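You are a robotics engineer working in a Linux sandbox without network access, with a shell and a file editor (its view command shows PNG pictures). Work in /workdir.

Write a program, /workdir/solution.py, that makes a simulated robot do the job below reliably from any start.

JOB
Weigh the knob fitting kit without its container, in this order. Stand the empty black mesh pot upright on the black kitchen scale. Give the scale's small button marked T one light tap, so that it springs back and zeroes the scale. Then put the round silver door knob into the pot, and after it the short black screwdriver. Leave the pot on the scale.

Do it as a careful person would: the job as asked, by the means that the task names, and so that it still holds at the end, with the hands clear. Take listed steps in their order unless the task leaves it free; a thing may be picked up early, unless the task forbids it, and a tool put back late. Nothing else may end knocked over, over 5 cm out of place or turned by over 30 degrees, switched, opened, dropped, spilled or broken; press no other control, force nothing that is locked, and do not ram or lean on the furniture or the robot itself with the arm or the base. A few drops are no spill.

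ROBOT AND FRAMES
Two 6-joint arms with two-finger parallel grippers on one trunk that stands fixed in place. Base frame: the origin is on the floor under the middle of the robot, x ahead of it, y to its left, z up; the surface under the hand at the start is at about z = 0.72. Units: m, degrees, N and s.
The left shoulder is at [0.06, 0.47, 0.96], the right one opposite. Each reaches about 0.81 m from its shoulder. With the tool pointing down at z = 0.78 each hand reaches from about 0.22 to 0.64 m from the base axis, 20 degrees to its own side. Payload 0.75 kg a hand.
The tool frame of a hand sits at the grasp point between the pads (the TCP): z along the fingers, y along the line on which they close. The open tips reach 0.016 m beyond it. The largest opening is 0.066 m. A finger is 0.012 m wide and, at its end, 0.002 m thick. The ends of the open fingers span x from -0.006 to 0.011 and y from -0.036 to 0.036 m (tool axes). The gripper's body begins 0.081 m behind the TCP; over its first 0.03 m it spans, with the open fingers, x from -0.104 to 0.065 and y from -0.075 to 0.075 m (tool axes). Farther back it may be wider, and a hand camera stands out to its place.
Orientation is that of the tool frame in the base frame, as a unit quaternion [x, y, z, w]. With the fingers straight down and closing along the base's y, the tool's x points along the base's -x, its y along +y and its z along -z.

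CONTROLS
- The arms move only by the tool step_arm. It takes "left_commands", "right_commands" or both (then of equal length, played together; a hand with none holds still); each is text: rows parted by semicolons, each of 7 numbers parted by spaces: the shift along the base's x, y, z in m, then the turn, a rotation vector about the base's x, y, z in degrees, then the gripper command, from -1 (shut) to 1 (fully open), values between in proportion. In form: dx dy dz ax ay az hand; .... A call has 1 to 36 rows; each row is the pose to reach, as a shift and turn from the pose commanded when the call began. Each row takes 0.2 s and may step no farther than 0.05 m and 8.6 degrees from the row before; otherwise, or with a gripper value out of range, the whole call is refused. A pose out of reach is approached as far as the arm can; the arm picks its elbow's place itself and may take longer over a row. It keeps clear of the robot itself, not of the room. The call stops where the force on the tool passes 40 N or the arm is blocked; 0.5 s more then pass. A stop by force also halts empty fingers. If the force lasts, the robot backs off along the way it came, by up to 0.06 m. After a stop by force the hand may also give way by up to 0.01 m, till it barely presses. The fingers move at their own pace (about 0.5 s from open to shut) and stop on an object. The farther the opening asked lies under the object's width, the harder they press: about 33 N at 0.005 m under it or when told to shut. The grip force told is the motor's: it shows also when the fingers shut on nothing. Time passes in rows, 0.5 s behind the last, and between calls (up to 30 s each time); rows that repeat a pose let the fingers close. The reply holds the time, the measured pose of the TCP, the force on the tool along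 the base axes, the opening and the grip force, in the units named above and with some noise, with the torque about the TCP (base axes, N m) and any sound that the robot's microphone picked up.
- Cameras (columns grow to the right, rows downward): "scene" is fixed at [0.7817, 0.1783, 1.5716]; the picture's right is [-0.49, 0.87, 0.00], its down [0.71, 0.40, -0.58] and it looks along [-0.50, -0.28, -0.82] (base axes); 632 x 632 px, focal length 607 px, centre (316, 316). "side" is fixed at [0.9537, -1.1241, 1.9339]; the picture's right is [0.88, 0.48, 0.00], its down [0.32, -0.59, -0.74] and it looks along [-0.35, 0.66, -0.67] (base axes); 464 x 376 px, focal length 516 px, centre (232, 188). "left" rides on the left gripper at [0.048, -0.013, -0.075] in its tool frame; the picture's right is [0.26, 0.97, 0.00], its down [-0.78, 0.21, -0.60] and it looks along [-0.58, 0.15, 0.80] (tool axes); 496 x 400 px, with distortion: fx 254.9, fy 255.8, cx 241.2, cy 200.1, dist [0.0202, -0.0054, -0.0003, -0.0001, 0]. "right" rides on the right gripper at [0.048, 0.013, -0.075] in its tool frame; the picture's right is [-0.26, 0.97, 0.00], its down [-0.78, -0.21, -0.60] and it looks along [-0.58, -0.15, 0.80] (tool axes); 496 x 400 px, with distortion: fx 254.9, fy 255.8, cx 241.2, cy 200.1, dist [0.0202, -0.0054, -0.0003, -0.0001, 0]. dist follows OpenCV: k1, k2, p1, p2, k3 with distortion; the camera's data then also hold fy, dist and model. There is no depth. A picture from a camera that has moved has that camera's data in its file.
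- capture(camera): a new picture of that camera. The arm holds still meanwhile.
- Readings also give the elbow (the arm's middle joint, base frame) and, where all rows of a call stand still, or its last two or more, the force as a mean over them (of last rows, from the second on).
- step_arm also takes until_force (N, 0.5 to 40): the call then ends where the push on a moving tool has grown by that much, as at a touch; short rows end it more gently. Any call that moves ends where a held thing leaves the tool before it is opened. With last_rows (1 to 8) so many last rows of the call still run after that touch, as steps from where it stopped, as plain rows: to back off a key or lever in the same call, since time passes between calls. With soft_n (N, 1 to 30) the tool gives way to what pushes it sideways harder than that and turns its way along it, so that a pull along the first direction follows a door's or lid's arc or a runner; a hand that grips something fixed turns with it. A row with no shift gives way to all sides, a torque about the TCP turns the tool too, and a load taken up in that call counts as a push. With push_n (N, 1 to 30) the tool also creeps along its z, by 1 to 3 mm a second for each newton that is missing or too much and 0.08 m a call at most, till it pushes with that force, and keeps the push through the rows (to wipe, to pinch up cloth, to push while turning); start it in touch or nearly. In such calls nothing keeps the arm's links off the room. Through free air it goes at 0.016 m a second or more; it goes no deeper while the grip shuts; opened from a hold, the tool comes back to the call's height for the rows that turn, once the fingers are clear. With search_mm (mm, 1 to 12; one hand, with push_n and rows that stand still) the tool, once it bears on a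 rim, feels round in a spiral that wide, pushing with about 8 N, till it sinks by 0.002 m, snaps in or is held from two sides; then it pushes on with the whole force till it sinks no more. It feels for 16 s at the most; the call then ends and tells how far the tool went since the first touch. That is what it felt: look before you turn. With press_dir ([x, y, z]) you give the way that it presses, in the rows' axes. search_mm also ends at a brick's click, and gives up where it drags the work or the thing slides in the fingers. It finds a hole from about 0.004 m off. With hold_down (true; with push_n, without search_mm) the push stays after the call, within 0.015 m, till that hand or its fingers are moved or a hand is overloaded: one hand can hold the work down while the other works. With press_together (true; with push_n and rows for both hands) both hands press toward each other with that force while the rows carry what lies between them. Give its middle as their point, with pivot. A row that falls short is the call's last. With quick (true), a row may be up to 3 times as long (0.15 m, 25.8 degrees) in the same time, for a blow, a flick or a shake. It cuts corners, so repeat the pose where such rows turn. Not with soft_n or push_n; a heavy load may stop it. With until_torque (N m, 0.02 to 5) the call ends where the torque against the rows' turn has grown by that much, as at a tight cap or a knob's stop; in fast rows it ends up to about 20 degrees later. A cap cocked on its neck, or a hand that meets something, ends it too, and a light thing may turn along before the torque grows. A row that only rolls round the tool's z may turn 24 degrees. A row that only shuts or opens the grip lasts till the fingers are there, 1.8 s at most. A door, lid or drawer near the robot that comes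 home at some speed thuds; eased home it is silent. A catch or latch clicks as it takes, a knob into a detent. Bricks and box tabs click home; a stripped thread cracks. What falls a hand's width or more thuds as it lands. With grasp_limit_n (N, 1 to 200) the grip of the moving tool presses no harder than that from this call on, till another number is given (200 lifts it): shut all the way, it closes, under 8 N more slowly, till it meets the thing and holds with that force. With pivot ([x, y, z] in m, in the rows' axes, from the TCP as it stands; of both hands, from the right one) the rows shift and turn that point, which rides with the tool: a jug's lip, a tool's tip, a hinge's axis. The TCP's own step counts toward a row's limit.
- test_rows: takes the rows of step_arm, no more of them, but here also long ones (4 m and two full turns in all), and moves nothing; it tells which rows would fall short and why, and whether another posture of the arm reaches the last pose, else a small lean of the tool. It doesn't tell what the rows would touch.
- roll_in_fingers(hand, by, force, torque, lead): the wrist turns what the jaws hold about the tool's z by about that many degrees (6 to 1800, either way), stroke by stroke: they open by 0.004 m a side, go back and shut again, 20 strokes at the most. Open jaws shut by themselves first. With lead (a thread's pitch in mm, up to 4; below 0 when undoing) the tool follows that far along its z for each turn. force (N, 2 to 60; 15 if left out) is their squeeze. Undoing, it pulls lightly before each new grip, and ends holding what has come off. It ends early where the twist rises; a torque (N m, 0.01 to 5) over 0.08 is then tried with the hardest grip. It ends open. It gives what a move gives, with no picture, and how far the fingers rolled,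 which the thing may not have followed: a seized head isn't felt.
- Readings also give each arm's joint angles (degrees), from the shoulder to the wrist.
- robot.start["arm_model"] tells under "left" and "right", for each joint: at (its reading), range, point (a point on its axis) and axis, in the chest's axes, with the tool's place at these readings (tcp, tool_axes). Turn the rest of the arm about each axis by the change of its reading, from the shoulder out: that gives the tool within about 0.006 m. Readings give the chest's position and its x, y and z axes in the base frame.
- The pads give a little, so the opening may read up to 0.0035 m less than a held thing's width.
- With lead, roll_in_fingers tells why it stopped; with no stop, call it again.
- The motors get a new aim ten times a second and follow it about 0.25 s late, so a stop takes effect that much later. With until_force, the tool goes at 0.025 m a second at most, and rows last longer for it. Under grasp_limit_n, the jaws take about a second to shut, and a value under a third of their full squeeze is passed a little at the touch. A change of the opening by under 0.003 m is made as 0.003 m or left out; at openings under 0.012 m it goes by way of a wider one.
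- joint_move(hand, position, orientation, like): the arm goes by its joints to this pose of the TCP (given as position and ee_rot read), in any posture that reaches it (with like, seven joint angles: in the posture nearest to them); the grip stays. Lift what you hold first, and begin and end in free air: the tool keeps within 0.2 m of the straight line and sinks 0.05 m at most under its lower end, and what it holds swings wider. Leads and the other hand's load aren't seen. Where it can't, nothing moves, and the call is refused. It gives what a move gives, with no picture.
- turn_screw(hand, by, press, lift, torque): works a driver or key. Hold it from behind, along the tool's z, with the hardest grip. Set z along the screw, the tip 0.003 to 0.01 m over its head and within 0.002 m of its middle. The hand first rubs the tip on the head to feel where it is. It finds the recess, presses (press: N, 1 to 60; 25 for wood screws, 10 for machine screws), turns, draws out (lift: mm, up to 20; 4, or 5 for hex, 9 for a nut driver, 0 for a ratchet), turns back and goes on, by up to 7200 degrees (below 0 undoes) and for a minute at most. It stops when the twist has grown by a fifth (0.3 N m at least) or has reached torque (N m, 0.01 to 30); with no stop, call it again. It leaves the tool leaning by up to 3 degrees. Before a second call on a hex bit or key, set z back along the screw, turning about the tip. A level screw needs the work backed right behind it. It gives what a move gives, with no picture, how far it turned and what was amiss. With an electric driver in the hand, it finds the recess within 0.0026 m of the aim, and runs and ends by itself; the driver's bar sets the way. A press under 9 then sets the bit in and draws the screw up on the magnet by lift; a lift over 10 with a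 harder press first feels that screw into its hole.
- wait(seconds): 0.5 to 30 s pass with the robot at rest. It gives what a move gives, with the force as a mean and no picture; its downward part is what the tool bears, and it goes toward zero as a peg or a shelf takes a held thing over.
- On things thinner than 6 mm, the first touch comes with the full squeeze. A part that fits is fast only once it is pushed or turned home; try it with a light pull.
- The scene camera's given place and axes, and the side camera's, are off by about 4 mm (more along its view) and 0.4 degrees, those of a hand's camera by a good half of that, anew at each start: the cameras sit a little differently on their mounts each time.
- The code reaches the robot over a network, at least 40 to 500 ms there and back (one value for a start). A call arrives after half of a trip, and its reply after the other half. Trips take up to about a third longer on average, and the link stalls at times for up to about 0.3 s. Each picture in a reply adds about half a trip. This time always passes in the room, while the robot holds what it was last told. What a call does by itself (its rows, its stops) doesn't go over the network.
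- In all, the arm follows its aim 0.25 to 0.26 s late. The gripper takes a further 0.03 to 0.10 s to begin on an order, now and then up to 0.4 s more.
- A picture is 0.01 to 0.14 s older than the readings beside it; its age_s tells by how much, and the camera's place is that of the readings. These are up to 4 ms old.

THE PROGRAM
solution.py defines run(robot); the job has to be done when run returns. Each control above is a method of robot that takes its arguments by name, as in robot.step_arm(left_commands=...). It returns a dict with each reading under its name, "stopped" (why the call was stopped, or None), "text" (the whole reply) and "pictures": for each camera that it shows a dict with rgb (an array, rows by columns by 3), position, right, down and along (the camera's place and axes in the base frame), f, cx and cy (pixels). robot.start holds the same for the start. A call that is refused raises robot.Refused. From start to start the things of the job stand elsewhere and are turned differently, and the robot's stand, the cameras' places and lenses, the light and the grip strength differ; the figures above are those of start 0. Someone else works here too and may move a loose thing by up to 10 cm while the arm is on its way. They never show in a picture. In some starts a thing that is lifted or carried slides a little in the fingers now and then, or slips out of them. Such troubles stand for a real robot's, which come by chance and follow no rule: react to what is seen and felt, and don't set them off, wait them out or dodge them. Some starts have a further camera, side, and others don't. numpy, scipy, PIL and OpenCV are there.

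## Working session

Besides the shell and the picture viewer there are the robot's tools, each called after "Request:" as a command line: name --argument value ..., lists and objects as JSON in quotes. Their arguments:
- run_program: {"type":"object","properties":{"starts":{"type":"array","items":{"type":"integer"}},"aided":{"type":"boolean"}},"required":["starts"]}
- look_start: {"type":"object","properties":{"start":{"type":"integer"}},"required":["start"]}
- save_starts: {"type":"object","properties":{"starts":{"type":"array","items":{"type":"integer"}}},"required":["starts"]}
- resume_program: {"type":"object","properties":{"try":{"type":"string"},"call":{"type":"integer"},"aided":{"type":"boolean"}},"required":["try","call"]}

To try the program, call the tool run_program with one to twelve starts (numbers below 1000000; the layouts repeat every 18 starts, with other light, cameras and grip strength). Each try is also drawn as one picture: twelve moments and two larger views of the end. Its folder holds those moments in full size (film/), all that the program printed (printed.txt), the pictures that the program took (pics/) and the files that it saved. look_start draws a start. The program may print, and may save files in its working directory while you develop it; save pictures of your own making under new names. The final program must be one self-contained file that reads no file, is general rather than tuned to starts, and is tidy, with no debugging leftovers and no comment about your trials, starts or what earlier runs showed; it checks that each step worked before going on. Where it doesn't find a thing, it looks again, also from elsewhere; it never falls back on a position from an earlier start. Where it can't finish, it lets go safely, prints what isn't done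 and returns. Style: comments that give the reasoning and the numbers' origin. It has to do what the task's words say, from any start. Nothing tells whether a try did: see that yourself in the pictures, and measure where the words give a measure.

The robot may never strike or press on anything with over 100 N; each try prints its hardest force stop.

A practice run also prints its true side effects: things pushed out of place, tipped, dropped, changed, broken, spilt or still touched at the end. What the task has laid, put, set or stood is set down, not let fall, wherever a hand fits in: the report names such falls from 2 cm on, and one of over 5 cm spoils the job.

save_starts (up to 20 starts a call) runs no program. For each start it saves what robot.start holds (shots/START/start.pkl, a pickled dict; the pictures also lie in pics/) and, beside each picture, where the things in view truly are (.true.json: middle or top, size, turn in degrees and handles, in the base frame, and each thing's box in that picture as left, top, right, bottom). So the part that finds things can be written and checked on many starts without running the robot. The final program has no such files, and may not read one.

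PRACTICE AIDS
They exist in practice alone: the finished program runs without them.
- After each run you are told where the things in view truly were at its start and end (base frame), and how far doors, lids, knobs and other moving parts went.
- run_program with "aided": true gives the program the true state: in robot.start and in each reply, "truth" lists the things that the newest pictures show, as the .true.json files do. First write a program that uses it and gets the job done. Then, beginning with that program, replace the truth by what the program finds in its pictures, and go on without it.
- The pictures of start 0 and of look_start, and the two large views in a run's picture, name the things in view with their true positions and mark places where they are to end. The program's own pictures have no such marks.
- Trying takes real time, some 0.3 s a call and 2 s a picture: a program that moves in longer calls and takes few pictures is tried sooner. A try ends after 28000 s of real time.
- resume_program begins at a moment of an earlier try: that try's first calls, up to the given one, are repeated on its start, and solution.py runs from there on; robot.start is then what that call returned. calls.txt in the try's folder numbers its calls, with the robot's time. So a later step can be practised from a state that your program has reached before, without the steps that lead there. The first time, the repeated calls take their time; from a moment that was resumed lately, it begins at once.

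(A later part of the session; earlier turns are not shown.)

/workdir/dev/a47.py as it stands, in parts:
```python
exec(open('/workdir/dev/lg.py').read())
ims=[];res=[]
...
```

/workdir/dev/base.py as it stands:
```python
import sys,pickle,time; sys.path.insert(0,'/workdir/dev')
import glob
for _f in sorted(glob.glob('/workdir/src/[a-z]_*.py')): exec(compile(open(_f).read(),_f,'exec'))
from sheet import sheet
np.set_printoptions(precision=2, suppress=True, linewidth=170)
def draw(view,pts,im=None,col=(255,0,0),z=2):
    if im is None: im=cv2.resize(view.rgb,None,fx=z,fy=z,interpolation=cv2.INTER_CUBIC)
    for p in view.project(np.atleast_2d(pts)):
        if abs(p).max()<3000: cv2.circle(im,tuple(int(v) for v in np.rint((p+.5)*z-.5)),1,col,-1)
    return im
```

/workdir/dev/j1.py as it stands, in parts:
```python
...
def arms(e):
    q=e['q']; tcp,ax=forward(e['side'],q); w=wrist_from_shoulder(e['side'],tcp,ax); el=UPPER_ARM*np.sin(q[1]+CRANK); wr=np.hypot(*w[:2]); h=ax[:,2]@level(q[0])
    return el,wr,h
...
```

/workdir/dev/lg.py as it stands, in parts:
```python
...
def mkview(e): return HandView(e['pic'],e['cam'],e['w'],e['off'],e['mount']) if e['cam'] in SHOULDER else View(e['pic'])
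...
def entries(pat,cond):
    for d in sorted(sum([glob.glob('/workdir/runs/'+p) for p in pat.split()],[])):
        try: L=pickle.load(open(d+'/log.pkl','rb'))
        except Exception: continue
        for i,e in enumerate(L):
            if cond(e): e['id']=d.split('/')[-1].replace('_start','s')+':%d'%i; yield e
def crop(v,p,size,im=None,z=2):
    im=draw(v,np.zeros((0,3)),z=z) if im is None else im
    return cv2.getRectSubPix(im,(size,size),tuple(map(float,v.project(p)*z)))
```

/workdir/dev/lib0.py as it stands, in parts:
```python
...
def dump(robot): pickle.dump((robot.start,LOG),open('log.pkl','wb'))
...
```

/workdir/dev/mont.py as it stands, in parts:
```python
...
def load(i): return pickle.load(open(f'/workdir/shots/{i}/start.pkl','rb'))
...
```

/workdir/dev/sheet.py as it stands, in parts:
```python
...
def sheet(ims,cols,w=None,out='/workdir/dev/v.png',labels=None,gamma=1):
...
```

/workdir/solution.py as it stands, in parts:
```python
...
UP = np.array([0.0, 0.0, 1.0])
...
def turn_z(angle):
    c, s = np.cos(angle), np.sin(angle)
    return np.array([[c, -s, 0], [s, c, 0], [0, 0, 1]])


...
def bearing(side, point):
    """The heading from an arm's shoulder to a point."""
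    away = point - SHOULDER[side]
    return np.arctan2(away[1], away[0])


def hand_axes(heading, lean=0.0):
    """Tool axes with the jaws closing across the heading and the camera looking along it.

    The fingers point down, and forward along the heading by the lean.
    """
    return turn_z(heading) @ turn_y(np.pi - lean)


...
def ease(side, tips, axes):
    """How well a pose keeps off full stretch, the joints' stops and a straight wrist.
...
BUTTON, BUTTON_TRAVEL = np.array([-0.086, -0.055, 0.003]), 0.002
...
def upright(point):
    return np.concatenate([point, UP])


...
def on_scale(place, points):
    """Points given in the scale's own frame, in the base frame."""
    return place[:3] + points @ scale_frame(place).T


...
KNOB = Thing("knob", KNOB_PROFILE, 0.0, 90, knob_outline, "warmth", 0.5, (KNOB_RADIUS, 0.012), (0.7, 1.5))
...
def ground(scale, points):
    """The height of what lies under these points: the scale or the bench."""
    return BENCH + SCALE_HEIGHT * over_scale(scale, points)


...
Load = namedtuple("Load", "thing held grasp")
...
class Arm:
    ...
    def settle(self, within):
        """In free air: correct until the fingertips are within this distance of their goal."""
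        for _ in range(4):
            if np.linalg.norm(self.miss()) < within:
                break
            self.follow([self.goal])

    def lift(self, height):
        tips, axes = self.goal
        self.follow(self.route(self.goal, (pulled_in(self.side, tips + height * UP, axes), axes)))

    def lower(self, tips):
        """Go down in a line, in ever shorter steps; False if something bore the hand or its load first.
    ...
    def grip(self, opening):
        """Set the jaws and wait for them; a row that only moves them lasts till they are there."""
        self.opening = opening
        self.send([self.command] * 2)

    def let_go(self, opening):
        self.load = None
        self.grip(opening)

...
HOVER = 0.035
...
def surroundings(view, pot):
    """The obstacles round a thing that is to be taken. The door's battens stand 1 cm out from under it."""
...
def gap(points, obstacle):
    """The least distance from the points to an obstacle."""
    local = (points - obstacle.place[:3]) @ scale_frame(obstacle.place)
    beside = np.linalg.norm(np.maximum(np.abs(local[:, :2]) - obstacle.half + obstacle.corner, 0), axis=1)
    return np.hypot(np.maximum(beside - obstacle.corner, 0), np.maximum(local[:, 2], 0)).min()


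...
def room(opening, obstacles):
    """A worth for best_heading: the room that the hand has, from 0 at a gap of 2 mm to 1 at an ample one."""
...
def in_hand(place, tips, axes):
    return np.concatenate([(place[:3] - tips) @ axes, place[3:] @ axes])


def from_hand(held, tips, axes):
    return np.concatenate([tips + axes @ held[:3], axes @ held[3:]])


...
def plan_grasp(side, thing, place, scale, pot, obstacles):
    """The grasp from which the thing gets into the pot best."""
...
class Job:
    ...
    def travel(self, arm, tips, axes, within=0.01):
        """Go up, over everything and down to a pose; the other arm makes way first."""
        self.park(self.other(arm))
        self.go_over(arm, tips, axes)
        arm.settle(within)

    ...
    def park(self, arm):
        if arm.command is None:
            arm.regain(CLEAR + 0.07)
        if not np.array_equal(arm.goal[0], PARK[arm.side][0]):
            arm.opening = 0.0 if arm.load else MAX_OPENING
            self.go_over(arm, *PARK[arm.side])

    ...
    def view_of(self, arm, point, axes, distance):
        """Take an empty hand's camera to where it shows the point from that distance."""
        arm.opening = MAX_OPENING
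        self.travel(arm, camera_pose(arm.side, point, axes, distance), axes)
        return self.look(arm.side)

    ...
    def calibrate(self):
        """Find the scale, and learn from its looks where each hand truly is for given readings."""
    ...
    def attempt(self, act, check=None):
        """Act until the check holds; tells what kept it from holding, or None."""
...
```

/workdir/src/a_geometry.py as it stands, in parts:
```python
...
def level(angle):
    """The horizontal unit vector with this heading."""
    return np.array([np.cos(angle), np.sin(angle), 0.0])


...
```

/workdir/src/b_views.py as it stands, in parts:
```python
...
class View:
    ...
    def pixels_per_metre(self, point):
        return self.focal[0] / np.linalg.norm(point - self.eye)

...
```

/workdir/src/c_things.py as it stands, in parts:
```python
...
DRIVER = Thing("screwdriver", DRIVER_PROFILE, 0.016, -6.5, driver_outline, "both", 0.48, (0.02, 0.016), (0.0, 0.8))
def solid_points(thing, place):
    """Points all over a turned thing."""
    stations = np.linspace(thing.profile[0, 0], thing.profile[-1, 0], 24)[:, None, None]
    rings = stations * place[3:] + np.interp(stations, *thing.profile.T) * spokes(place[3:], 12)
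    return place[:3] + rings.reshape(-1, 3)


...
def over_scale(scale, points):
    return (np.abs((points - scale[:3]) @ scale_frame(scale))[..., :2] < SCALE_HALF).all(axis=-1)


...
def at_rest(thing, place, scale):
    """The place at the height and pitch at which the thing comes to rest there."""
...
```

Request:
run_program --starts '[1000,1010,1012,1027,1005,1033,38,26]' --aided true

```text
start 1000: the program crashed; ended at 165 s after 72 calls; force stops 0; side effects: none; picture: runs/027_start1000/film.png
truly, at the start (base frame, m): pen pot middle [0.487, -0.345, 0.769], turned 76.0 degrees; kitchen scale pan top [0.468, -0.05, 0.738], turned -90.0 degrees; kitchen scale tare button middle [0.364, -0.105, 0.739], slid to -0.0 (shut 0.0, open 0.002); spare door knob middle [0.346, 0.167, 0.734], turned -121.0 degrees; stubby screwdriver middle [0.495, 0.099, 0.736], turned 42.0 degrees; kitchen scale middle [0.45, -0.05, 0.729], turned -90.0 degrees
truly, at the end (base frame, m): pen pot middle [0.468, -0.024, 0.787], turned 56.0 degrees; kitchen scale pan top [0.468, -0.05, 0.738], turned -90.0 degrees; kitchen scale tare button middle [0.364, -0.105, 0.739], slid to -0.0 (shut 0.0, open 0.002); spare door knob middle [0.346, 0.167, 0.734], turned -121.0 degrees; stubby screwdriver middle [0.493, 0.095, 0.736], turned 42.0 degrees; kitchen scale middle [0.45, -0.05, 0.729], turned -90.0 degrees; padded batten middle [0.75, 0.095, 0.743], turned -91.0 degrees; screwdriver battery middle [0.671, 0.36, 0.741], turned 8.0 degrees; left door panel middle [0.746, -0.175, 0.78], turned 1.0 degrees; cordless screwdriver middle [0.661, 0.436, 0.741], turned 8.0 degrees; padded batten middle [0.75, -0.265, 0.743], turned -89.0 degrees
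truly, parts that move: kitchen scale tare button slides from 0 (shut) to 2 (open) mm: -0 at the start, -0 to -0 on the way, -0 at the end; screwdriver reverse button slides from 0 (shut) to 3 (open) mm: -0 at the start, -0 to -0 on the way, -0 at the end; screwdriver forward button slides from 0 (shut) to 3 (open) mm: -0 at the start, -0 to -0 on the way, -0 at the end; screwdriver bit holder turns from 0 (shut) to 360 (open) degrees: 0 at the start, 0 to 0 on the way, 0 at the end; left door release clip turns from 0 (shut) to 16 (open) degrees: -0 at the start, -0 to -0 on the way, -0 at the end
0 [ 0.   0.1 -0. ] True 0.03429230769230769 0.0353
Traceback (most recent call last):
  File "solution.py", line 1736, in run
    try: _run(Proxy())
         ~~~~^^^^^^^^^
  File "solution.py", line 1775, in _collect
    job.travel(A,tips+HOVER*UP,ax,.004); A.lower(tips); A.let_go(A.width+.008); A.lift(HOVER)
    ~~~~~~~~~~^^^^^^^^^^^^^^^^^^^^^^^^^
  File "solution.py", line 1306, in travel
    self.go_over(arm, tips, axes)
    ~~~~~~~~~~~~^^^^^^^^^^^^^^^^^
  File "solution.py", line 1322, in go_over
    arm.follow(arm.route(arm.goal, first) + [raised(*pose) for pose in arm.route(first, last)]
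    ~~~~~~~~~~^^^^^^^^^^^^^^^^^^^^^^^^^^^^^^^^^^^^^^^^^^^^^^^^^^^^^^^^^^^^^^^^^^^^^^^^^^^^^^^^
  File "solution.py", line 1717, in ff
    q0=A.joints.copy(); cq0=inverse(A.side,*A.command); lag=A.sag.copy(); f0(A,poses,**k); j=st['job']
                                                                          ~~^^^^^^^^^^^^^
  File "solution.py", line 1689, in w
    t0=_tm.process_time(); r=f(*a,**k); s=fmt(r,*a,**k)
                             ~^^^^^^^^
  File "solution.py", line 847, in follow
    self.send(commands)
    ~~~~~~~~~^^^^^^^^^^
  File "solution.py", line 841, in send
    raise Setback(f"the {self.side} arm {stopped}")
<run_path>.Setback: the left arm stopped in row 1 (left hand): the held thing left the tool; the commanded pose is now the measured one

start 1010: the program ran to its end; ended at 119 s after 67 calls; force stops 0; side effects: stubby screwdriver is still touched; picture: runs/027_start1010/film.png
truly, at the start (base frame, m): pen pot middle [0.391, -0.299, 0.769], turned -30.0 degrees; kitchen scale pan top [0.468, -0.1, 0.738], turned -90.0 degrees; kitchen scale tare button middle [0.364, -0.155, 0.739], slid to -0.0 (shut 0.0, open 0.002); spare door knob middle [0.396, 0.099, 0.734], turned -78.0 degrees; stubby screwdriver middle [0.498, 0.168, 0.736], turned -100.0 degrees; kitchen scale middle [0.45, -0.1, 0.729], turned -90.0 degrees; left door panel middle [0.746, -0.225, 0.78], turned 1.0 degrees; padded batten middle [0.75, -0.315, 0.743], turned -89.0 degrees
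truly, at the end (base frame, m): pen pot middle [0.453, -0.079, 0.787], turned -43.0 degrees; kitchen scale pan top [0.468, -0.1, 0.738], turned -90.0 degrees; kitchen scale tare button middle [0.364, -0.155, 0.739], slid to -0.0 (shut 0.0, open 0.002); spare door knob middle [0.396, 0.099, 0.734], turned -78.0 degrees; stubby screwdriver middle [0.497, 0.166, 0.757], turned -101.0 degrees; screwdriver battery middle [0.671, 0.31, 0.741], turned 8.0 degrees; cordless screwdriver middle [0.66, 0.386, 0.741], turned 8.0 degrees; screwdriver reverse button middle [0.657, 0.409, 0.763], slid to -0.0 (shut 0.0, open 0.003); padded batten middle [0.75, 0.045, 0.743], turned -91.0 degrees; kitchen scale middle [0.45, -0.1, 0.729], turned -90.0 degrees; screwdriver bit holder middle [0.647, 0.48, 0.741], turned to 0.0 degrees (shut 0.0, open 360.0); hex key middle [0.89, 0.33, 0.722], turned -70.0 degrees
truly, parts that move: kitchen scale tare button slides from 0 (shut) to 2 (open) mm: -0 at the start, -0 to -0 on the way, -0 at the end; screwdriver reverse button slides from 0 (shut) to 3 (open) mm: -0 at the start, -0 to -0 on the way, -0 at the end; screwdriver bit holder turns from 0 (shut) to 360 (open) degrees: 0 at the start, 0 to 0 on the way, 0 at the end; screwdriver forward button slides from 0 (shut) to 3 (open) mm: -0 at the start, -0 to -0 on the way, -0 at the end
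0 [ 0.1  0.3 -0. ] True 0.03429230769230769 0.0339
no place

start 1012: the program crashed; ended at 102 s after 53 calls; force stops 0; side effects: none; picture: runs/027_start1012/film.png
truly, at the start (base frame, m): pen pot middle [0.549, -0.177, 0.769], turned -118.0 degrees; kitchen scale pan top [0.518, 0.0, 0.738], turned -90.0 degrees; kitchen scale tare button middle [0.414, -0.055, 0.739], slid to -0.0 (shut 0.0, open 0.002); spare door knob middle [0.496, 0.216, 0.734], turned 30.0 degrees; stubby screwdriver middle [0.572, 0.288, 0.736], turned -178.0 degrees; kitchen scale middle [0.5, 0.0, 0.729], turned -90.0 degrees
truly, at the end (base frame, m): pen pot middle [0.503, 0.025, 0.787], turned -147.0 degrees; kitchen scale pan top [0.518, 0.0, 0.738], turned -90.0 degrees; kitchen scale tare button middle [0.414, -0.055, 0.739], slid to -0.0 (shut 0.0, open 0.002); spare door knob middle [0.496, 0.216, 0.734], turned 30.0 degrees; stubby screwdriver middle [0.572, 0.288, 0.736], turned -178.0 degrees; screwdriver reverse button middle [0.707, 0.508, 0.763], slid to -0.0 (shut 0.0, open 0.003); screwdriver forward button middle [0.704, 0.53, 0.763], slid to -0.0 (shut 0.0, open 0.003); screwdriver battery middle [0.721, 0.41, 0.741], turned 8.0 degrees; cordless screwdriver middle [0.711, 0.486, 0.741], turned 8.0 degrees
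truly, parts that move: kitchen scale tare button slides from 0 (shut) to 2 (open) mm: -0 at the start, -0 to -0 on the way, -0 at the end; screwdriver reverse button slides from 0 (shut) to 3 (open) mm: -0 at the start, -0 to -0 on the way, -0 at the end; screwdriver forward button slides from 0 (shut) to 3 (open) mm: -0 at the start, -0 to -0 on the way, -0 at the end; left door release clip turns from 0 (shut) to 16 (open) degrees: -0 at the start, -0 to -0 on the way, -0 at the end; screwdriver bit holder turns from 0 (shut) to 360 (open) degrees: 0 at the start, 0 to 0 on the way, 0 at the end
Traceback (most recent call last):
  File "solution.py", line 1736, in run
    try: _run(Proxy())
         ~~~~^^^^^^^^^
  File "solution.py", line 1756, in _collect
    fixed(); truth(); p=where(); A=job.arms['left']
                        ~~~~~^^
  File "solution.py", line 1749, in where
    t=T['stubby screwdriver']; d=job.scale[:3]-np.r_[T['kitchen scale']['centre'][:2],.738]
                                                     ~^^^^^^^^^^^^^^^^^
KeyError: 'kitchen scale'

start 1027: the program crashed; ended at 103 s after 55 calls; force stops 0; side effects: none; picture: runs/027_start1027/film.png
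truly, at the start (base frame, m): pen pot middle [0.447, -0.16, 0.769], turned 10.0 degrees; kitchen scale pan top [0.468, 0.0, 0.738], turned -90.0 degrees; kitchen scale tare button middle [0.364, -0.055, 0.739], slid to -0.0 (shut 0.0, open 0.002); spare door knob middle [0.358, 0.274, 0.734], turned -78.0 degrees; stubby screwdriver middle [0.496, 0.202, 0.736], turned 42.0 degrees; kitchen scale middle [0.45, 0.0, 0.729], turned -90.0 degrees; screwdriver battery middle [0.671, 0.41, 0.741], turned 8.0 degrees
truly, at the end (base frame, m): pen pot middle [0.47, 0.001, 0.787], turned -24.0 degrees; kitchen scale pan top [0.468, 0.0, 0.738], turned -90.0 degrees; kitchen scale tare button middle [0.364, -0.055, 0.739], slid to -0.0 (shut 0.0, open 0.002); spare door knob middle [0.358, 0.274, 0.734], turned -78.0 degrees; stubby screwdriver middle [0.496, 0.202, 0.736], turned 42.0 degrees; screwdriver battery middle [0.671, 0.41, 0.741], turned 8.0 degrees; cordless screwdriver middle [0.66, 0.486, 0.741], turned 8.0 degrees
truly, parts that move: kitchen scale tare button slides from 0 (shut) to 2 (open) mm: -0 at the start, -0 to -0 on the way, -0 at the end; left door release clip turns from 0 (shut) to 16 (open) degrees: -0 at the start, -0 to -0 on the way, -0 at the end; screwdriver reverse button slides from 0 (shut) to 3 (open) mm: -0 at the start, -0 to -0 on the way, -0 at the end; screwdriver forward button slides from 0 (shut) to 3 (open) mm: -0 at the start, -0 to -0 on the way, -0 at the end; screwdriver bit holder turns from 0 (shut) to 360 (open) degrees: 0 at the start, 0 to 0 on the way, 0 at the end
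Traceback (most recent call last):
  File "solution.py", line 1736, in run
    try: _run(Proxy())
         ~~~~^^^^^^^^^
  File "solution.py", line 1756, in _collect
    fixed(); truth(); p=where(); A=job.arms['left']
                        ~~~~~^^
  File "solution.py", line 1749, in where
    t=T['stubby screwdriver']; d=job.scale[:3]-np.r_[T['kitchen scale']['centre'][:2],.738]
                                                     ~^^^^^^^^^^^^^^^^^
KeyError: 'kitchen scale'

start 1005: the program ran to its end; ended at 128 s after 68 calls; force stops 0; side effects: stubby screwdriver is still touched; picture: runs/027_start1005/film.png
truly, at the start (base frame, m): pen pot middle [0.484, -0.364, 0.769], turned 82.0 degrees; kitchen scale pan top [0.468, -0.05, 0.738], turned -90.0 degrees; kitchen scale tare button middle [0.364, -0.105, 0.739], slid to -0.0 (shut 0.0, open 0.002); spare door knob middle [0.389, 0.254, 0.734], turned -69.0 degrees; stubby screwdriver middle [0.508, 0.213, 0.736], turned 131.0 degrees; kitchen scale middle [0.45, -0.05, 0.729], turned -90.0 degrees
truly, at the end (base frame, m): pen pot middle [0.453, -0.031, 0.787], turned 70.0 degrees; kitchen scale pan top [0.468, -0.05, 0.738], turned -90.0 degrees; kitchen scale tare button middle [0.364, -0.105, 0.739], slid to -0.0 (shut 0.0, open 0.002); spare door knob middle [0.389, 0.254, 0.734], turned -69.0 degrees; stubby screwdriver middle [0.506, 0.216, 0.758], turned 134.0 degrees; screwdriver battery middle [0.671, 0.36, 0.741], turned 8.0 degrees; padded batten middle [0.75, 0.095, 0.743], turned -91.0 degrees; kitchen scale middle [0.45, -0.05, 0.729], turned -90.0 degrees; cordless screwdriver middle [0.66, 0.436, 0.741], turned 8.0 degrees; left door panel middle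 [0.746, -0.175, 0.78], turned 1.0 degrees
truly, parts that move: kitchen scale tare button slides from 0 (shut) to 2 (open) mm: -0 at the start, -0 to -0 on the way, -0 at the end; screwdriver forward button slides from 0 (shut) to 3 (open) mm: -0 at the start, -0 to -0 on the way, -0 at the end; screwdriver bit holder turns from 0 (shut) to 360 (open) degrees: 0 at the start, 0 to 0 on the way, 0 at the end; screwdriver reverse button slides from 0 (shut) to 3 (open) mm: -0 at the start, -0 to -0 on the way, -0 at the end; left door release clip turns from 0 (shut) to 16 (open) degrees: -0 at the start, -0 to -0 on the way, -0 at the end
0 [ 0.1  0.2 -0. ] True 0.03429230769230769 0.0333
no place

start 1033: the program ran to its end; ended at 422 s after 224 calls; force stops 0; side effects: none; picture: runs/027_start1033/film.png
truly, at the start (base frame, m): pen pot middle [0.367, -0.243, 0.769], turned -23.0 degrees; kitchen scale pan top [0.418, -0.05, 0.738], turned -90.0 degrees; kitchen scale tare button middle [0.314, -0.105, 0.739], slid to -0.0 (shut 0.0, open 0.002); spare door knob middle [0.315, 0.226, 0.734], turned 78.0 degrees; stubby screwdriver middle [0.442, 0.267, 0.736], turned 166.0 degrees; kitchen scale middle [0.4, -0.05, 0.729], turned -90.0 degrees
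truly, at the end (base frame, m): pen pot middle [0.419, -0.05, 0.787], turned -39.0 degrees; kitchen scale pan top [0.418, -0.05, 0.738], turned -90.0 degrees; kitchen scale tare button middle [0.314, -0.105, 0.739], slid to -0.0 (shut 0.0, open 0.002); spare door knob middle [0.315, 0.226, 0.734], turned 78.0 degrees; stubby screwdriver middle [0.304, 0.057, 0.736], turned -149.0 degrees; kitchen scale middle [0.4, -0.05, 0.729], turned -90.0 degrees; padded batten middle [0.7, 0.095, 0.743], turned -91.0 degrees; screwdriver battery middle [0.621, 0.36, 0.741], turned 8.0 degrees; padded batten middle [0.7, -0.265, 0.743], turned -89.0 degrees; left door panel middle [0.696, -0.175, 0.78], turned 1.0 degrees
truly, parts that move: kitchen scale tare button slides from 0 (shut) to 2 (open) mm: -0 at the start, -0 to -0 on the way, -0 at the end; left door release clip turns from 0 (shut) to 16 (open) degrees: -0 at the start, -0 to -0 on the way, -0 at the end; screwdriver reverse button slides from 0 (shut) to 3 (open) mm: -0 at the start, -0 to -0 on the way, -0 at the end; screwdriver forward button slides from 0 (shut) to 3 (open) mm: -0 at the start, -0 to -0 on the way, -0 at the end; screwdriver bit holder turns from 0 (shut) to 360 (open) degrees: 0 at the start, 0 to 0 on the way, 0 at the end
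0 [ 0.1  0.3 -0. ] True 0.03429230769230769 0.0344
1 [-0.   0.1  0. ] True 0.03429230769230769 0.0348
2 [-0.1  0.1  0. ] True 0.03429230769230769 0.0352
3 [-0.1  0.1  0. ] True 0.03429230769230769 0.0356
4 [-0.1  0.1  0. ] True 0.03429230769230769 0.0344
5 [-0.   0.1  0. ] True 0.03429230769230769 0.0348

start 38: the program ran to its end; ended at 182 s after 104 calls; force stops 0; side effects: none; picture: runs/027_start38/film.png
truly, at the start (base frame, m): pen pot middle [0.391, -0.299, 0.769], turned -30.0 degrees; kitchen scale pan top [0.468, -0.1, 0.738], turned -90.0 degrees; kitchen scale tare button middle [0.364, -0.155, 0.739], slid to -0.0 (shut 0.0, open 0.002); spare door knob middle [0.396, 0.099, 0.734], turned -78.0 degrees; stubby screwdriver middle [0.498, 0.168, 0.736], turned -100.0 degrees; kitchen scale middle [0.45, -0.1, 0.729], turned -90.0 degrees
truly, at the end (base frame, m): pen pot middle [0.454, -0.081, 0.787], turned -44.0 degrees; kitchen scale pan top [0.468, -0.1, 0.738], turned -90.0 degrees; kitchen scale tare button middle [0.364, -0.155, 0.739], slid to -0.0 (shut 0.0, open 0.002); spare door knob middle [0.396, 0.099, 0.734], turned -78.0 degrees; stubby screwdriver middle [0.557, -0.015, 0.738], turned -113.0 degrees; kitchen scale middle [0.45, -0.1, 0.729], turned -90.0 degrees; padded batten middle [0.75, 0.045, 0.743], turned -91.0 degrees; screwdriver battery middle [0.671, 0.31, 0.741], turned 8.0 degrees; cordless screwdriver middle [0.661, 0.386, 0.741], turned 8.0 degrees; screwdriver reverse button middle [0.657, 0.408, 0.763], slid to -0.0 (shut 0.0, open 0.003); screwdriver forward button middle [0.654, 0.43, 0.763], slid to -0.0 (shut 0.0, open 0.003); left door panel middle [0.746, -0.225, 0.78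], turned 1.0 degrees; screwdriver bit holder middle [0.647, 0.48, 0.741], turned to 0.0 degrees (shut 0.0, open 360.0)
truly, parts that move: kitchen scale tare button slides from 0 (shut) to 2 (open) mm: -0 at the start, -0 to -0 on the way, -0 at the end; screwdriver reverse button slides from 0 (shut) to 3 (open) mm: -0 at the start, -0 to -0 on the way, -0 at the end; screwdriver forward button slides from 0 (shut) to 3 (open) mm: -0 at the start, -0 to -0 on the way, -0 at the end; screwdriver bit holder turns from 0 (shut) to 360 (open) degrees: 0 at the start, 0 to 0 on the way, 0 at the end
0 [ 0.1  0.3 -0. ] True 0.03429230769230769 0.0
1 [ 0.1  0.3 -0. ] True 0.03429230769230769 0.0357
infeasible [ 0.6  0.   0.7 -0.4 -0.9  0.4]

start 26: the program ran to its end; ended at 387 s after 218 calls; force stops 0; side effects: none; picture: runs/027_start26/film.png
truly, at the start (base frame, m): pen pot middle [0.497, -0.346, 0.769], turned 95.0 degrees; kitchen scale pan top [0.468, -0.05, 0.738], turned -90.0 degrees; kitchen scale tare button middle [0.364, -0.105, 0.739], slid to -0.0 (shut 0.0, open 0.002); spare door knob middle [0.398, 0.166, 0.734], turned 4.0 degrees; stubby screwdriver middle [0.484, 0.237, 0.736], turned 112.0 degrees; kitchen scale middle [0.45, -0.05, 0.729], turned -90.0 degrees
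truly, at the end (base frame, m): pen pot middle [0.454, -0.032, 0.787], turned 34.0 degrees; kitchen scale pan top [0.468, -0.05, 0.738], turned -90.0 degrees; kitchen scale tare button middle [0.364, -0.105, 0.739], slid to -0.0 (shut 0.0, open 0.002); spare door knob middle [0.398, 0.166, 0.734], turned 4.0 degrees; stubby screwdriver middle [0.378, 0.035, 0.753], turned -80.0 degrees; kitchen scale middle [0.45, -0.05, 0.729], turned -90.0 degrees; padded batten middle [0.75, 0.095, 0.743], turned -91.0 degrees; screwdriver battery middle [0.671, 0.36, 0.741], turned 8.0 degrees; left door panel middle [0.746, -0.175, 0.78], turned 1.0 degrees
truly, parts that move: kitchen scale tare button slides from 0 (shut) to 2 (open) mm: -0 at the start, -0 to -0 on the way, -0 at the end; screwdriver reverse button slides from 0 (shut) to 3 (open) mm: -0 at the start, -0 to -0 on the way, -0 at the end; screwdriver forward button slides from 0 (shut) to 3 (open) mm: -0 at the start, -0 to -0 on the way, -0 at the end; screwdriver bit holder turns from 0 (shut) to 360 (open) degrees: 0 at the start, 0 to 0 on the way, 0 at the end; left door release clip turns from 0 (shut) to 16 (open) degrees: -0 at the start, -0 to -0 on the way, -0 at the end
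0 [ 0.   0.3 -0. ] True 0.03429230769230769 0.0338
1 [-0.1  0.1  0. ] True 0.03429230769230769 0.0345
2 [-0.   0.1 -0. ] True 0.03429230769230769 0.0336
3 [-0.1  0.1  0. ] True 0.03429230769230769 0.0343
4 [-0.1  0.1 -0. ] True 0.03429230769230769 0.0331
5 [-0.1  0.   0. ] True 0.03429230769230769 0.0322
```

```bash
cd /workdir && cat > dev/lg2.py <<'E'
exec(open('/workdir/dev/lg.py').read())
def groups(pat):
    """per placement: (id, truth place, scale, dict kind->entry)"""
    for d in sorted(sum([glob.glob('/workdir/runs/'+p) for p in pat.split()],[])):
        try: L=pickle.load(open(d+'/log.pkl','rb'))
        except Exception: continue
        idx=[i for i,e in enumerate(L) if e['tag']=='' and e['cam']=='scene' and L[i-1]['cam']!='left' or e['tag']=='' and e['cam']=='scene' and i+1<len(L) and L[i+1]['cam'] in('side','left') and i+3<len(L) and 'right' in (L[i+2]['cam'],L[i+3]['cam']) ]
        idx=[i for i in idx if i+2<len(L) and 'right' in [x['cam'] for x in L[i+1:i+4]]]
        for a,b in zip(idx,idx[1:]+[len(L)]):
            E=L[a:b]; r=[k for k,e in enumerate(E) if e['cam']=='right'][0]
            G={e['cam']:e for e in E[:r-1]}; G['pleft']=E[r-1]; G['pright']=E[r]
            rest=E[r+3:]
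            for n,e in zip(('top','hover'),rest): G[n]=e
            if 'top' not in G: continue
            T=G['top']['truth']; sc=G['top']['places']['scale']; dd=sc[:3]-np.r_[T['kitchen scale']['centre'][:2],.738]
            yield d.split('/')[-1].replace('_start','s')+':%d'%a,T,dd,sc,G
def tdriver(T,dd,sc):
    t=T['stubby screwdriver']; a=level(np.radians(t['yaw'])); return at_rest(DRIVER,np.r_[np.array(t['handles'][0])+dd+.004*a,a],sc)
def vw(e):
    v=mkview(e); v.scale=e['places']['scale']; return v
E
cat > dev/a49.py <<'E'
exec(open('/workdir/dev/lg2.py').read())
ims=[];lab=[]
for id,T,dd,sc,G in groups(sys.argv[1]):
    p=tdriver(T,dd,sc)
    if not over_scale(sc,solid_points(DRIVER,p)).any() and np.abs(p[1]-sc[1])>.13: continue
    t=T['stubby screwdriver']; print(id,((p[:3]-sc[:3])*1e3).round(),'truth z',t['handles'][0][2],t['tilt'],'pitch',np.degrees(np.arcsin(p[5])).round())
    for k in sys.argv[2].split(','):
        if k in G:
            v=vw(G[k]); s=int(.16*v.pixels_per_metre(p[:3])*2); ims.append(crop(v,p[:3]+.02*p[3:],s)); lab.append(id+k)
sheet(ims[:32],8,195,labels=lab,gamma=.7)
E
OMP_NUM_THREADS=1 python3 dev/a49.py '027_*' scene,top,hover
```

```text
Traceback (most recent call last):
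  File "/workdir/dev/a49.py", line 10, in <module>
    sheet(ims[:32],8,195,labels=lab,gamma=.7)
    ~~~~~^^^^^^^^^^^^^^^^^^^^^^^^^^^^^^^^^^^^
  File "/workdir/dev/sheet.py", line 4, in sheet
    w=w or ims[0].shape[1]; h=int(round(ims[0].shape[0]*w/ims[0].shape[1]))
                                        ~~~^^^
IndexError: list index out of range
```

View /workdir/dev/v.png

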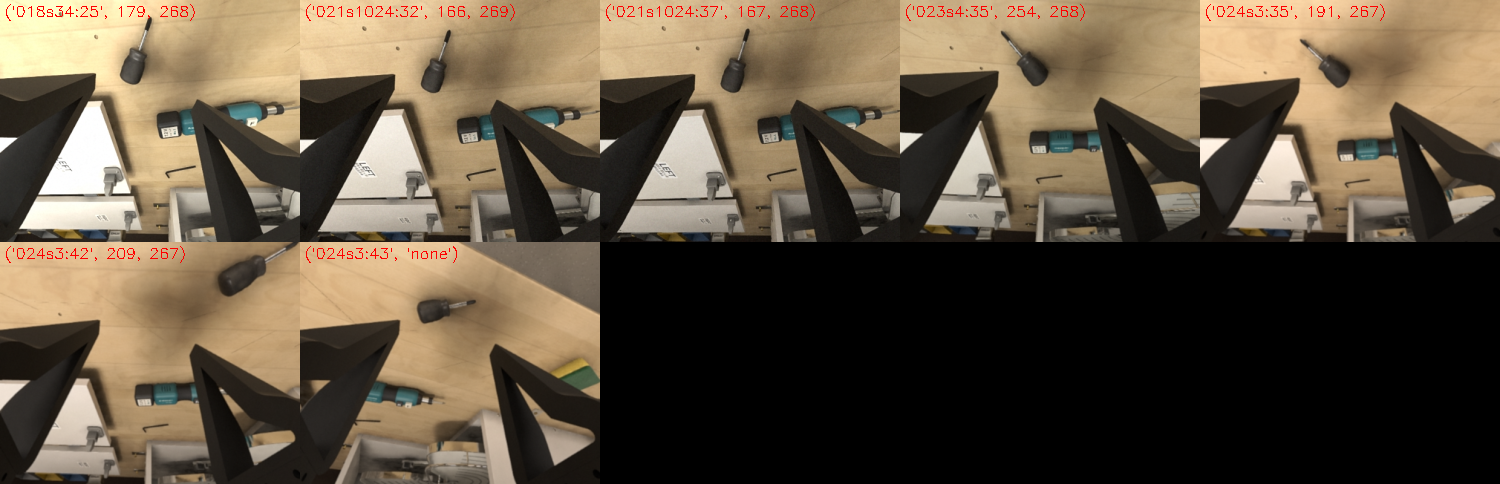

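```bash
cd /workdir && cat > dev/e20.py <<'E'

def _collect(robot):
    job=Job(robot); T={t['name']:t for t in robot.start['truth']}; D=[]
    def look(c):
        r=robot.capture(camera=c); T.update({t['name']:t for t in r['truth']}); A=job.arms.get(c)
        return dict(cam=c,pic=dict(r['pictures'][c]),w=A and A.width,off=A and A.offsets,mount=A and A.mount,places=dict(scale=job.scale,pot=job.pot))
    job.calibrate(); look('right'); job.attempt(job.stand_pot,job.pot_stands)
    rng=np.random.default_rng(int(abs(robot.start['left_position'][0])*1e6))
    d=job.scale[:3]-np.r_[T['kitchen scale pan']['top'][:2],.738]+[.018,0,0]
    def where(th):
        if th is KNOB:
            t=T['spare door knob']; return None if t['tilt']>10 else at_rest(KNOB,upright(np.array(t['centre'])+d),job.scale)
        t=T['stubby screwdriver']; a=level(np.radians(t['yaw'])); return at_rest(DRIVER,np.r_[np.array(t['handles'][0])+d+.004*a,a],job.scale)
    A=job.arms['left']
    for th,n in ((KNOB,NK),(DRIVER,ND)):
      for k in range(n+1):
       try:
        for a in job.arms.values():
            if a.width<.001: a.load=None
            job.park(a)
        G={c:look(c) for c in job.fixed_cameras+['left','right']}; p=where(th)
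        if p is None: break
        view=job.view_of(A,p[:3],hand_axes(bearing('left',p[:3]),.1),.26); obs=surroundings(view,job.pot); G['top']=look('left'); p=where(th)
        D.append(dict(thing=th.name,place=p,d=d,T=dict(T),G=G))
        g=plan_grasp('left',th,p,job.scale,job.pot,obs)
        A.opening=g.opening; job.travel(A,g.tips+HOVER*UP,g.axes,.004); G['hover']=look('left')
        if np.linalg.norm(where(th)[:3]-p[:3])>.004: del G['hover']; continue
        if k==n and th is DRIVER: break
        ok=A.lower(g.tips); A.settle(.0025); A.grip(0.)
        if A.width<.002 or not ok: print('bad',k,((p[:3]-job.scale[:3])*1e3).round(),ok,g.width,A.width); A.grip(g.opening); A.lift(HOVER); continue
        A.load=Load(th,in_hand(p,g.tips,g.axes),g); A.lift(.02)
        for _ in range(3000):
            zone=[((-.07,.0),(.05,.075)),((-.1,.085),(.07,.135))][k%2] if k<n else ((-.1,.36),(-.05,.42))
            R=turn_z(rng.uniform(0,7)); q=at_rest(th,np.r_[job.scale[:2]+rng.uniform(*zone),.73,R@p[3:]],job.scale)
            S=solid_points(th,q)
            if gap(S,obs[0])<.002 or (S[:,2]-ground(job.scale,S)).min()<-.002 or np.linalg.norm(S-on_scale(job.scale,BUTTON),axis=1).min()<.025: continue
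            if th is DRIVER and q[5]<-.2: continue
            ax=Rotation.from_rotvec(rng.uniform(-.6,.6)*(th is DRIVER)*q[3:]).as_matrix()@R@g.axes; tips=q[:3]-ax@A.load.held[:3]; S=solid_points(th,from_hand(A.load.held,tips,ax)); tips[2]+=(.006 if th is DRIVER else 0)-(S[:,2]-ground(job.scale,S)).min()
            if ax[2,2]>-.8 or min(ease('left',tips,ax),ease('left',tips+HOVER*UP,ax),room(g.opening,obs)(tips,ax))<.05: continue
            try: plan_grasp('left',th,q,job.scale,job.pot,obs); break
            except Setback: pass
        else: print('no place'); tips,ax=g.tips,g.axes
        job.travel(A,tips+HOVER*UP,ax,.004); A.lower(tips); A.let_go(A.width+.008); A.lift(HOVER)
       except Setback as s: print(s)
    _pk.dump(D,open('data.pkl','wb'))
_run=_collect
NK,ND=2,8
E
python3 - <<'E'
import pickle
L=pickle.load(open('/workdir/runs/027_start26/log.pkl','rb')); print(L[-1]['truth']['kitchen scale pan'])
E
cat src/[a-z]_*.py dev/tail.py dev/e20.py > solution.py && python3 -m py_compile solution.py && echo ok
```

```text
{'name': 'kitchen scale pan', 'top': [0.468, -0.05, 0.738], 'size': [0.146, 0.14], 'yaw': -90.0}
ok
```

Request:
run_program --starts '[1000,1010,1012,1027,1005,38]' --aided true

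```text
start 1000: the program ran to its end; ended at 749 s after 349 calls; force stops 0; side effects: none; picture: runs/028_start1000/film.png
truly, at the start (base frame, m): pen pot middle [0.487, -0.345, 0.769], turned 76.0 degrees; kitchen scale pan top [0.468, -0.05, 0.738], turned -90.0 degrees; kitchen scale tare button middle [0.364, -0.105, 0.739], slid to -0.0 (shut 0.0, open 0.002); spare door knob middle [0.346, 0.167, 0.734], turned -121.0 degrees; stubby screwdriver middle [0.495, 0.099, 0.736], turned 42.0 degrees; kitchen scale middle [0.45, -0.05, 0.729], turned -90.0 degrees
truly, at the end (base frame, m): pen pot middle [0.457, -0.032, 0.787], turned 125.0 degrees; kitchen scale pan top [0.468, -0.05, 0.738], turned -90.0 degrees; kitchen scale tare button middle [0.364, -0.105, 0.739], slid to -0.0 (shut 0.0, open 0.002); spare door knob middle [0.383, 0.089, 0.732], turned 171.0 degrees; stubby screwdriver middle [0.509, 0.049, 0.736], turned -108.0 degrees; kitchen scale middle [0.45, -0.05, 0.729], turned -90.0 degrees; padded batten middle [0.75, 0.095, 0.743], turned -91.0 degrees; screwdriver battery middle [0.671, 0.36, 0.741], turned 8.0 degrees; left door panel middle [0.746, -0.175, 0.78], turned 1.0 degrees; cordless screwdriver middle [0.661, 0.436, 0.741], turned 8.0 degrees; padded batten middle [0.75, -0.265, 0.743], turned -89.0 degrees
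truly, parts that move: kitchen scale tare button slides from 0 (shut) to 2 (open) mm: -0 at the start, -0 to -0 on the way, -0 at the end; screwdriver reverse button slides from 0 (shut) to 3 (open) mm: -0 at the start, -0 to -0 on the way, -0 at the end; screwdriver forward button slides from 0 (shut) to 3 (open) mm: -0 at the start, -0 to -0 on the way, -0 at the end; screwdriver bit holder turns from 0 (shut) to 360 (open) degrees: 0 at the start, 0 to 0 on the way, 0 at the end; left door release clip turns from 0 (shut) to 16 (open) degrees: -0 at the start, -0 to -0 on the way, -0 at the end
the left arm stopped in row 9 (left hand): the held thing left the tool; the commanded pose is now the measured one

start 1010: the program ran to its end; ended at 605 s after 352 calls; force stops 0; side effects: none; picture: runs/028_start1010/film.png
truly, at the start (base frame, m): pen pot middle [0.391, -0.299, 0.769], turned -30.0 degrees; kitchen scale pan top [0.468, -0.1, 0.738], turned -90.0 degrees; kitchen scale tare button middle [0.364, -0.155, 0.739], slid to -0.0 (shut 0.0, open 0.002); spare door knob middle [0.396, 0.099, 0.734], turned -78.0 degrees; stubby screwdriver middle [0.498, 0.168, 0.736], turned -100.0 degrees; kitchen scale middle [0.45, -0.1, 0.729], turned -90.0 degrees; left door panel middle [0.746, -0.225, 0.78], turned 1.0 degrees; padded batten middle [0.75, -0.315, 0.743], turned -89.0 degrees
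truly, at the end (base frame, m): pen pot middle [0.454, -0.078, 0.787], turned -43.0 degrees; kitchen scale pan top [0.468, -0.1, 0.738], turned -90.0 degrees; kitchen scale tare button middle [0.364, -0.155, 0.739], slid to -0.0 (shut 0.0, open 0.002); spare door knob middle [0.389, 0.265, 0.734], turned 78.0 degrees; stubby screwdriver middle [0.419, 0.027, 0.736], turned 23.0 degrees; kitchen scale middle [0.45, -0.1, 0.729], turned -90.0 degrees; padded batten middle [0.75, 0.045, 0.743], turned -91.0 degrees; screwdriver battery middle [0.671, 0.31, 0.741], turned 8.0 degrees; left door panel middle [0.746, -0.225, 0.78], turned 1.0 degrees
truly, parts that move: kitchen scale tare button slides from 0 (shut) to 2 (open) mm: -0 at the start, -0 to -0 on the way, -0 at the end; screwdriver reverse button slides from 0 (shut) to 3 (open) mm: -0 at the start, -0 to -0 on the way, -0 at the end; screwdriver bit holder turns from 0 (shut) to 360 (open) degrees: 0 at the start, 0 to 0 on the way, 0 at the end; screwdriver forward button slides from 0 (shut) to 3 (open) mm: -0 at the start, -0 to -0 on the way, -0 at the end

start 1012: the program ran to its end; ended at 607 s after 355 calls; force stops 0; side effects: none; picture: runs/028_start1012/film.png
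truly, at the start (base frame, m): pen pot middle [0.549, -0.177, 0.769], turned -118.0 degrees; kitchen scale pan top [0.518, 0.0, 0.738], turned -90.0 degrees; kitchen scale tare button middle [0.414, -0.055, 0.739], slid to -0.0 (shut 0.0, open 0.002); spare door knob middle [0.496, 0.216, 0.734], turned 30.0 degrees; stubby screwdriver middle [0.572, 0.288, 0.736], turned -178.0 degrees; kitchen scale middle [0.5, 0.0, 0.729], turned -90.0 degrees
truly, at the end (base frame, m): pen pot middle [0.504, 0.017, 0.787], turned -144.0 degrees; kitchen scale pan top [0.518, -0.001, 0.738], turned -90.0 degrees; kitchen scale tare button middle [0.414, -0.055, 0.739], slid to -0.0 (shut 0.0, open 0.002); spare door knob middle [0.443, 0.405, 0.734], turned 176.0 degrees; stubby screwdriver middle [0.58, 0.098, 0.743], turned -62.0 degrees; kitchen scale middle [0.5, -0.001, 0.729], turned -90.0 degrees; padded batten middle [0.8, 0.145, 0.743], turned -91.0 degrees; screwdriver battery middle [0.721, 0.41, 0.741], turned 8.0 degrees; left door panel middle [0.796, -0.125, 0.78], turned 1.0 degrees; cordless screwdriver middle [0.711, 0.486, 0.741], turned 8.0 degrees; screwdriver reverse button middle [0.707, 0.508, 0.763], slid to -0.0 (shut 0.0, open 0.003); padded batten middle [0.8, -0.215, 0.743], turned -89.0 degrees; screwdriver forward button middle [0.704, 0.53, 0.763], slid to -0.0 (shut 0.0, open 0.003)
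truly, parts that move: kitchen scale tare button slides from 0 (shut) to 2 (open) mm: -0 at the start, -0 to -0 on the way, -0 at the end; screwdriver reverse button slides from 0 (shut) to 3 (open) mm: -0 at the start, -0 to -0 on the way, -0 at the end; screwdriver forward button slides from 0 (shut) to 3 (open) mm: -0 at the start, -0 to -0 on the way, -0 at the end; left door release clip turns from 0 (shut) to 16 (open) degrees: -0 at the start, -0 to -0 on the way, -0 at the end; screwdriver bit holder turns from 0 (shut) to 360 (open) degrees: 0 at the start, 0 to 0 on the way, 0 at the end

start 1027: the program ran to its end; ended at 612 s after 349 calls; force stops 0; side effects: none; picture: runs/028_start1027/film.png
truly, at the start (base frame, m): pen pot middle [0.447, -0.16, 0.769], turned 10.0 degrees; kitchen scale pan top [0.468, 0.0, 0.738], turned -90.0 degrees; kitchen scale tare button middle [0.364, -0.055, 0.739], slid to -0.0 (shut 0.0, open 0.002); spare door knob middle [0.358, 0.274, 0.734], turned -78.0 degrees; stubby screwdriver middle [0.496, 0.202, 0.736], turned 42.0 degrees; kitchen scale middle [0.45, 0.0, 0.729], turned -90.0 degrees; screwdriver battery middle [0.671, 0.41, 0.741], turned 8.0 degrees
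truly, at the end (base frame, m): pen pot middle [0.473, 0.002, 0.787], turned -43.0 degrees; kitchen scale pan top [0.468, 0.0, 0.738], turned -90.0 degrees; kitchen scale tare button middle [0.364, -0.055, 0.739], slid to -0.0 (shut 0.0, open 0.002); spare door knob middle [0.403, 0.37, 0.734], turned -77.0 degrees; stubby screwdriver middle [0.51, 0.108, 0.74], turned -64.0 degrees; kitchen scale middle [0.45, 0.0, 0.729], turned -90.0 degrees; padded batten middle [0.75, 0.145, 0.743], turned -91.0 degrees; screwdriver battery middle [0.671, 0.41, 0.741], turned 8.0 degrees; left door panel middle [0.746, -0.125, 0.78], turned 1.0 degrees; cordless screwdriver middle [0.66, 0.486, 0.741], turned 8.0 degrees; padded batten middle [0.75, -0.215, 0.743], turned -89.0 degrees; left door release clip middle [0.772, -0.515, 0.812], turned to -0.0 degrees (shut 0.0, open 16.0)
truly, parts that move: kitchen scale tare button slides from 0 (shut) to 2 (open) mm: -0 at the start, -0 to -0 on the way, -0 at the end; left door release clip turns from 0 (shut) to 16 (open) degrees: -0 at the start, -0 to -0 on the way, -0 at the end; screwdriver reverse button slides from 0 (shut) to 3 (open) mm: -0 at the start, -0 to -0 on the way, -0 at the end; screwdriver forward button slides from 0 (shut) to 3 (open) mm: -0 at the start, -0 to -0 on the way, -0 at the end; screwdriver bit holder turns from 0 (shut) to 360 (open) degrees: 0 at the start, 0 to 0 on the way, 0 at the end
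the left arm stopped in row 26 (left hand): the held thing left the tool; the commanded pose is now the measured one

start 1005: the program ran to its end; ended at 629 s after 349 calls; force stops 0; side effects: none; picture: runs/028_start1005/film.png
truly, at the start (base frame, m): pen pot middle [0.484, -0.364, 0.769], turned 82.0 degrees; kitchen scale pan top [0.468, -0.05, 0.738], turned -90.0 degrees; kitchen scale tare button middle [0.364, -0.105, 0.739], slid to -0.0 (shut 0.0, open 0.002); spare door knob middle [0.389, 0.254, 0.734], turned -69.0 degrees; stubby screwdriver middle [0.508, 0.213, 0.736], turned 131.0 degrees; kitchen scale middle [0.45, -0.05, 0.729], turned -90.0 degrees
truly, at the end (base frame, m): pen pot middle [0.453, -0.032, 0.787], turned 73.0 degrees; kitchen scale pan top [0.468, -0.05, 0.738], turned -90.0 degrees; kitchen scale tare button middle [0.364, -0.105, 0.739], slid to -0.0 (shut 0.0, open 0.002); spare door knob middle [0.363, 0.355, 0.734], turned 14.0 degrees; stubby screwdriver middle [0.369, 0.051, 0.743], turned -134.0 degrees; kitchen scale middle [0.45, -0.05, 0.729], turned -90.0 degrees; padded batten middle [0.75, 0.095, 0.743], turned -91.0 degrees; screwdriver battery middle [0.671, 0.36, 0.741], turned 8.0 degrees; left door panel middle [0.746, -0.175, 0.78], turned 1.0 degrees
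truly, parts that move: kitchen scale tare button slides from 0 (shut) to 2 (open) mm: -0 at the start, -0 to -0 on the way, -0 at the end; screwdriver forward button slides from 0 (shut) to 3 (open) mm: -0 at the start, -0 to -0 on the way, -0 at the end; screwdriver bit holder turns from 0 (shut) to 360 (open) degrees: 0 at the start, 0 to 0 on the way, 0 at the end; screwdriver reverse button slides from 0 (shut) to 3 (open) mm: -0 at the start, -0 to -0 on the way, -0 at the end; left door release clip turns from 0 (shut) to 16 (open) degrees: -0 at the start, -0 to -0 on the way, -0 at the end

start 38: the program ran to its end; ended at 562 s after 347 calls; force stops 0; side effects: none; picture: runs/028_start38/film.png
truly, at the start (base frame, m): pen pot middle [0.391, -0.299, 0.769], turned -30.0 degrees; kitchen scale pan top [0.468, -0.1, 0.738], turned -90.0 degrees; kitchen scale tare button middle [0.364, -0.155, 0.739], slid to -0.0 (shut 0.0, open 0.002); spare door knob middle [0.396, 0.099, 0.734], turned -78.0 degrees; stubby screwdriver middle [0.498, 0.168, 0.736], turned -100.0 degrees; kitchen scale middle [0.45, -0.1, 0.729], turned -90.0 degrees
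truly, at the end (base frame, m): pen pot middle [0.462, -0.08, 0.787], turned -45.0 degrees; kitchen scale pan top [0.468, -0.1, 0.738], turned -90.0 degrees; kitchen scale tare button middle [0.364, -0.155, 0.739], slid to -0.0 (shut 0.0, open 0.002); spare door knob middle [0.388, 0.264, 0.734], turned 14.0 degrees; stubby screwdriver middle [0.419, 0.009, 0.738], turned -32.0 degrees; kitchen scale middle [0.45, -0.1, 0.729], turned -90.0 degrees; padded batten middle [0.75, 0.045, 0.743], turned -91.0 degrees; screwdriver battery middle [0.671, 0.31, 0.741], turned 8.0 degrees; left door panel middle [0.746, -0.225, 0.78], turned 1.0 degrees
truly, parts that move: kitchen scale tare button slides from 0 (shut) to 2 (open) mm: -0 at the start, -0 to -0 on the way, -0 at the end; screwdriver reverse button slides from 0 (shut) to 3 (open) mm: -0 at the start, -0 to -0 on the way, -0 at the end; screwdriver forward button slides from 0 (shut) to 3 (open) mm: -0 at the start, -0 to -0 on the way, -0 at the end; screwdriver bit holder turns from 0 (shut) to 360 (open) degrees: 0 at the start, 0 to 0 on the way, 0 at the end
```

```bash
cd /workdir && cat > dev/lg2.py <<'E'
exec(open('/workdir/dev/lg.py').read())
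def cases(name,pat='028_*'):
    for d in sorted(sum([glob.glob('/workdir/runs/'+p) for p in pat.split()],[])):
        for k,c in enumerate(pickle.load(open(d+'/data.pkl','rb'))):
            c['scale']=c['G']['top']['places']['scale']; c['pot']=c['G']['top']['places']['pot']; c['id']=d.split('start')[-1]+':%d'%k
            r=c['place'][:3]-c['scale'][:3]
            if c['thing']==name and abs(r[1])<.14:
                c['zone']='top' if c['place'][2]>(.748 if name!='knob' else .73) else 'edge'; yield c
def vw(e):
    v=mkview(e); v.scale=e['places']['scale']; v.pot=e['places']['pot']; return v
E
cat > dev/a49.py <<'E'
exec(open('/workdir/dev/lg2.py').read())
ims=[];lab=[]
for c in cases(sys.argv[1]):
    p=c['place']
    if c['zone'] not in sys.argv[3]: continue
    for k in sys.argv[2].split(','):
        if k in c['G']:
            v=vw(c['G'][k]); s=int(.15*v.pixels_per_metre(p[:3])*2); ims.append(crop(v,p[:3]+.02*p[3:],s)); lab.append(c['id']+k)
print(len(ims)); sheet(ims[:40],8,195,labels=lab,gamma=.7)
E
OMP_NUM_THREADS=1 python3 dev/a49.py screwdriver top,hover top
```

```text
50
```

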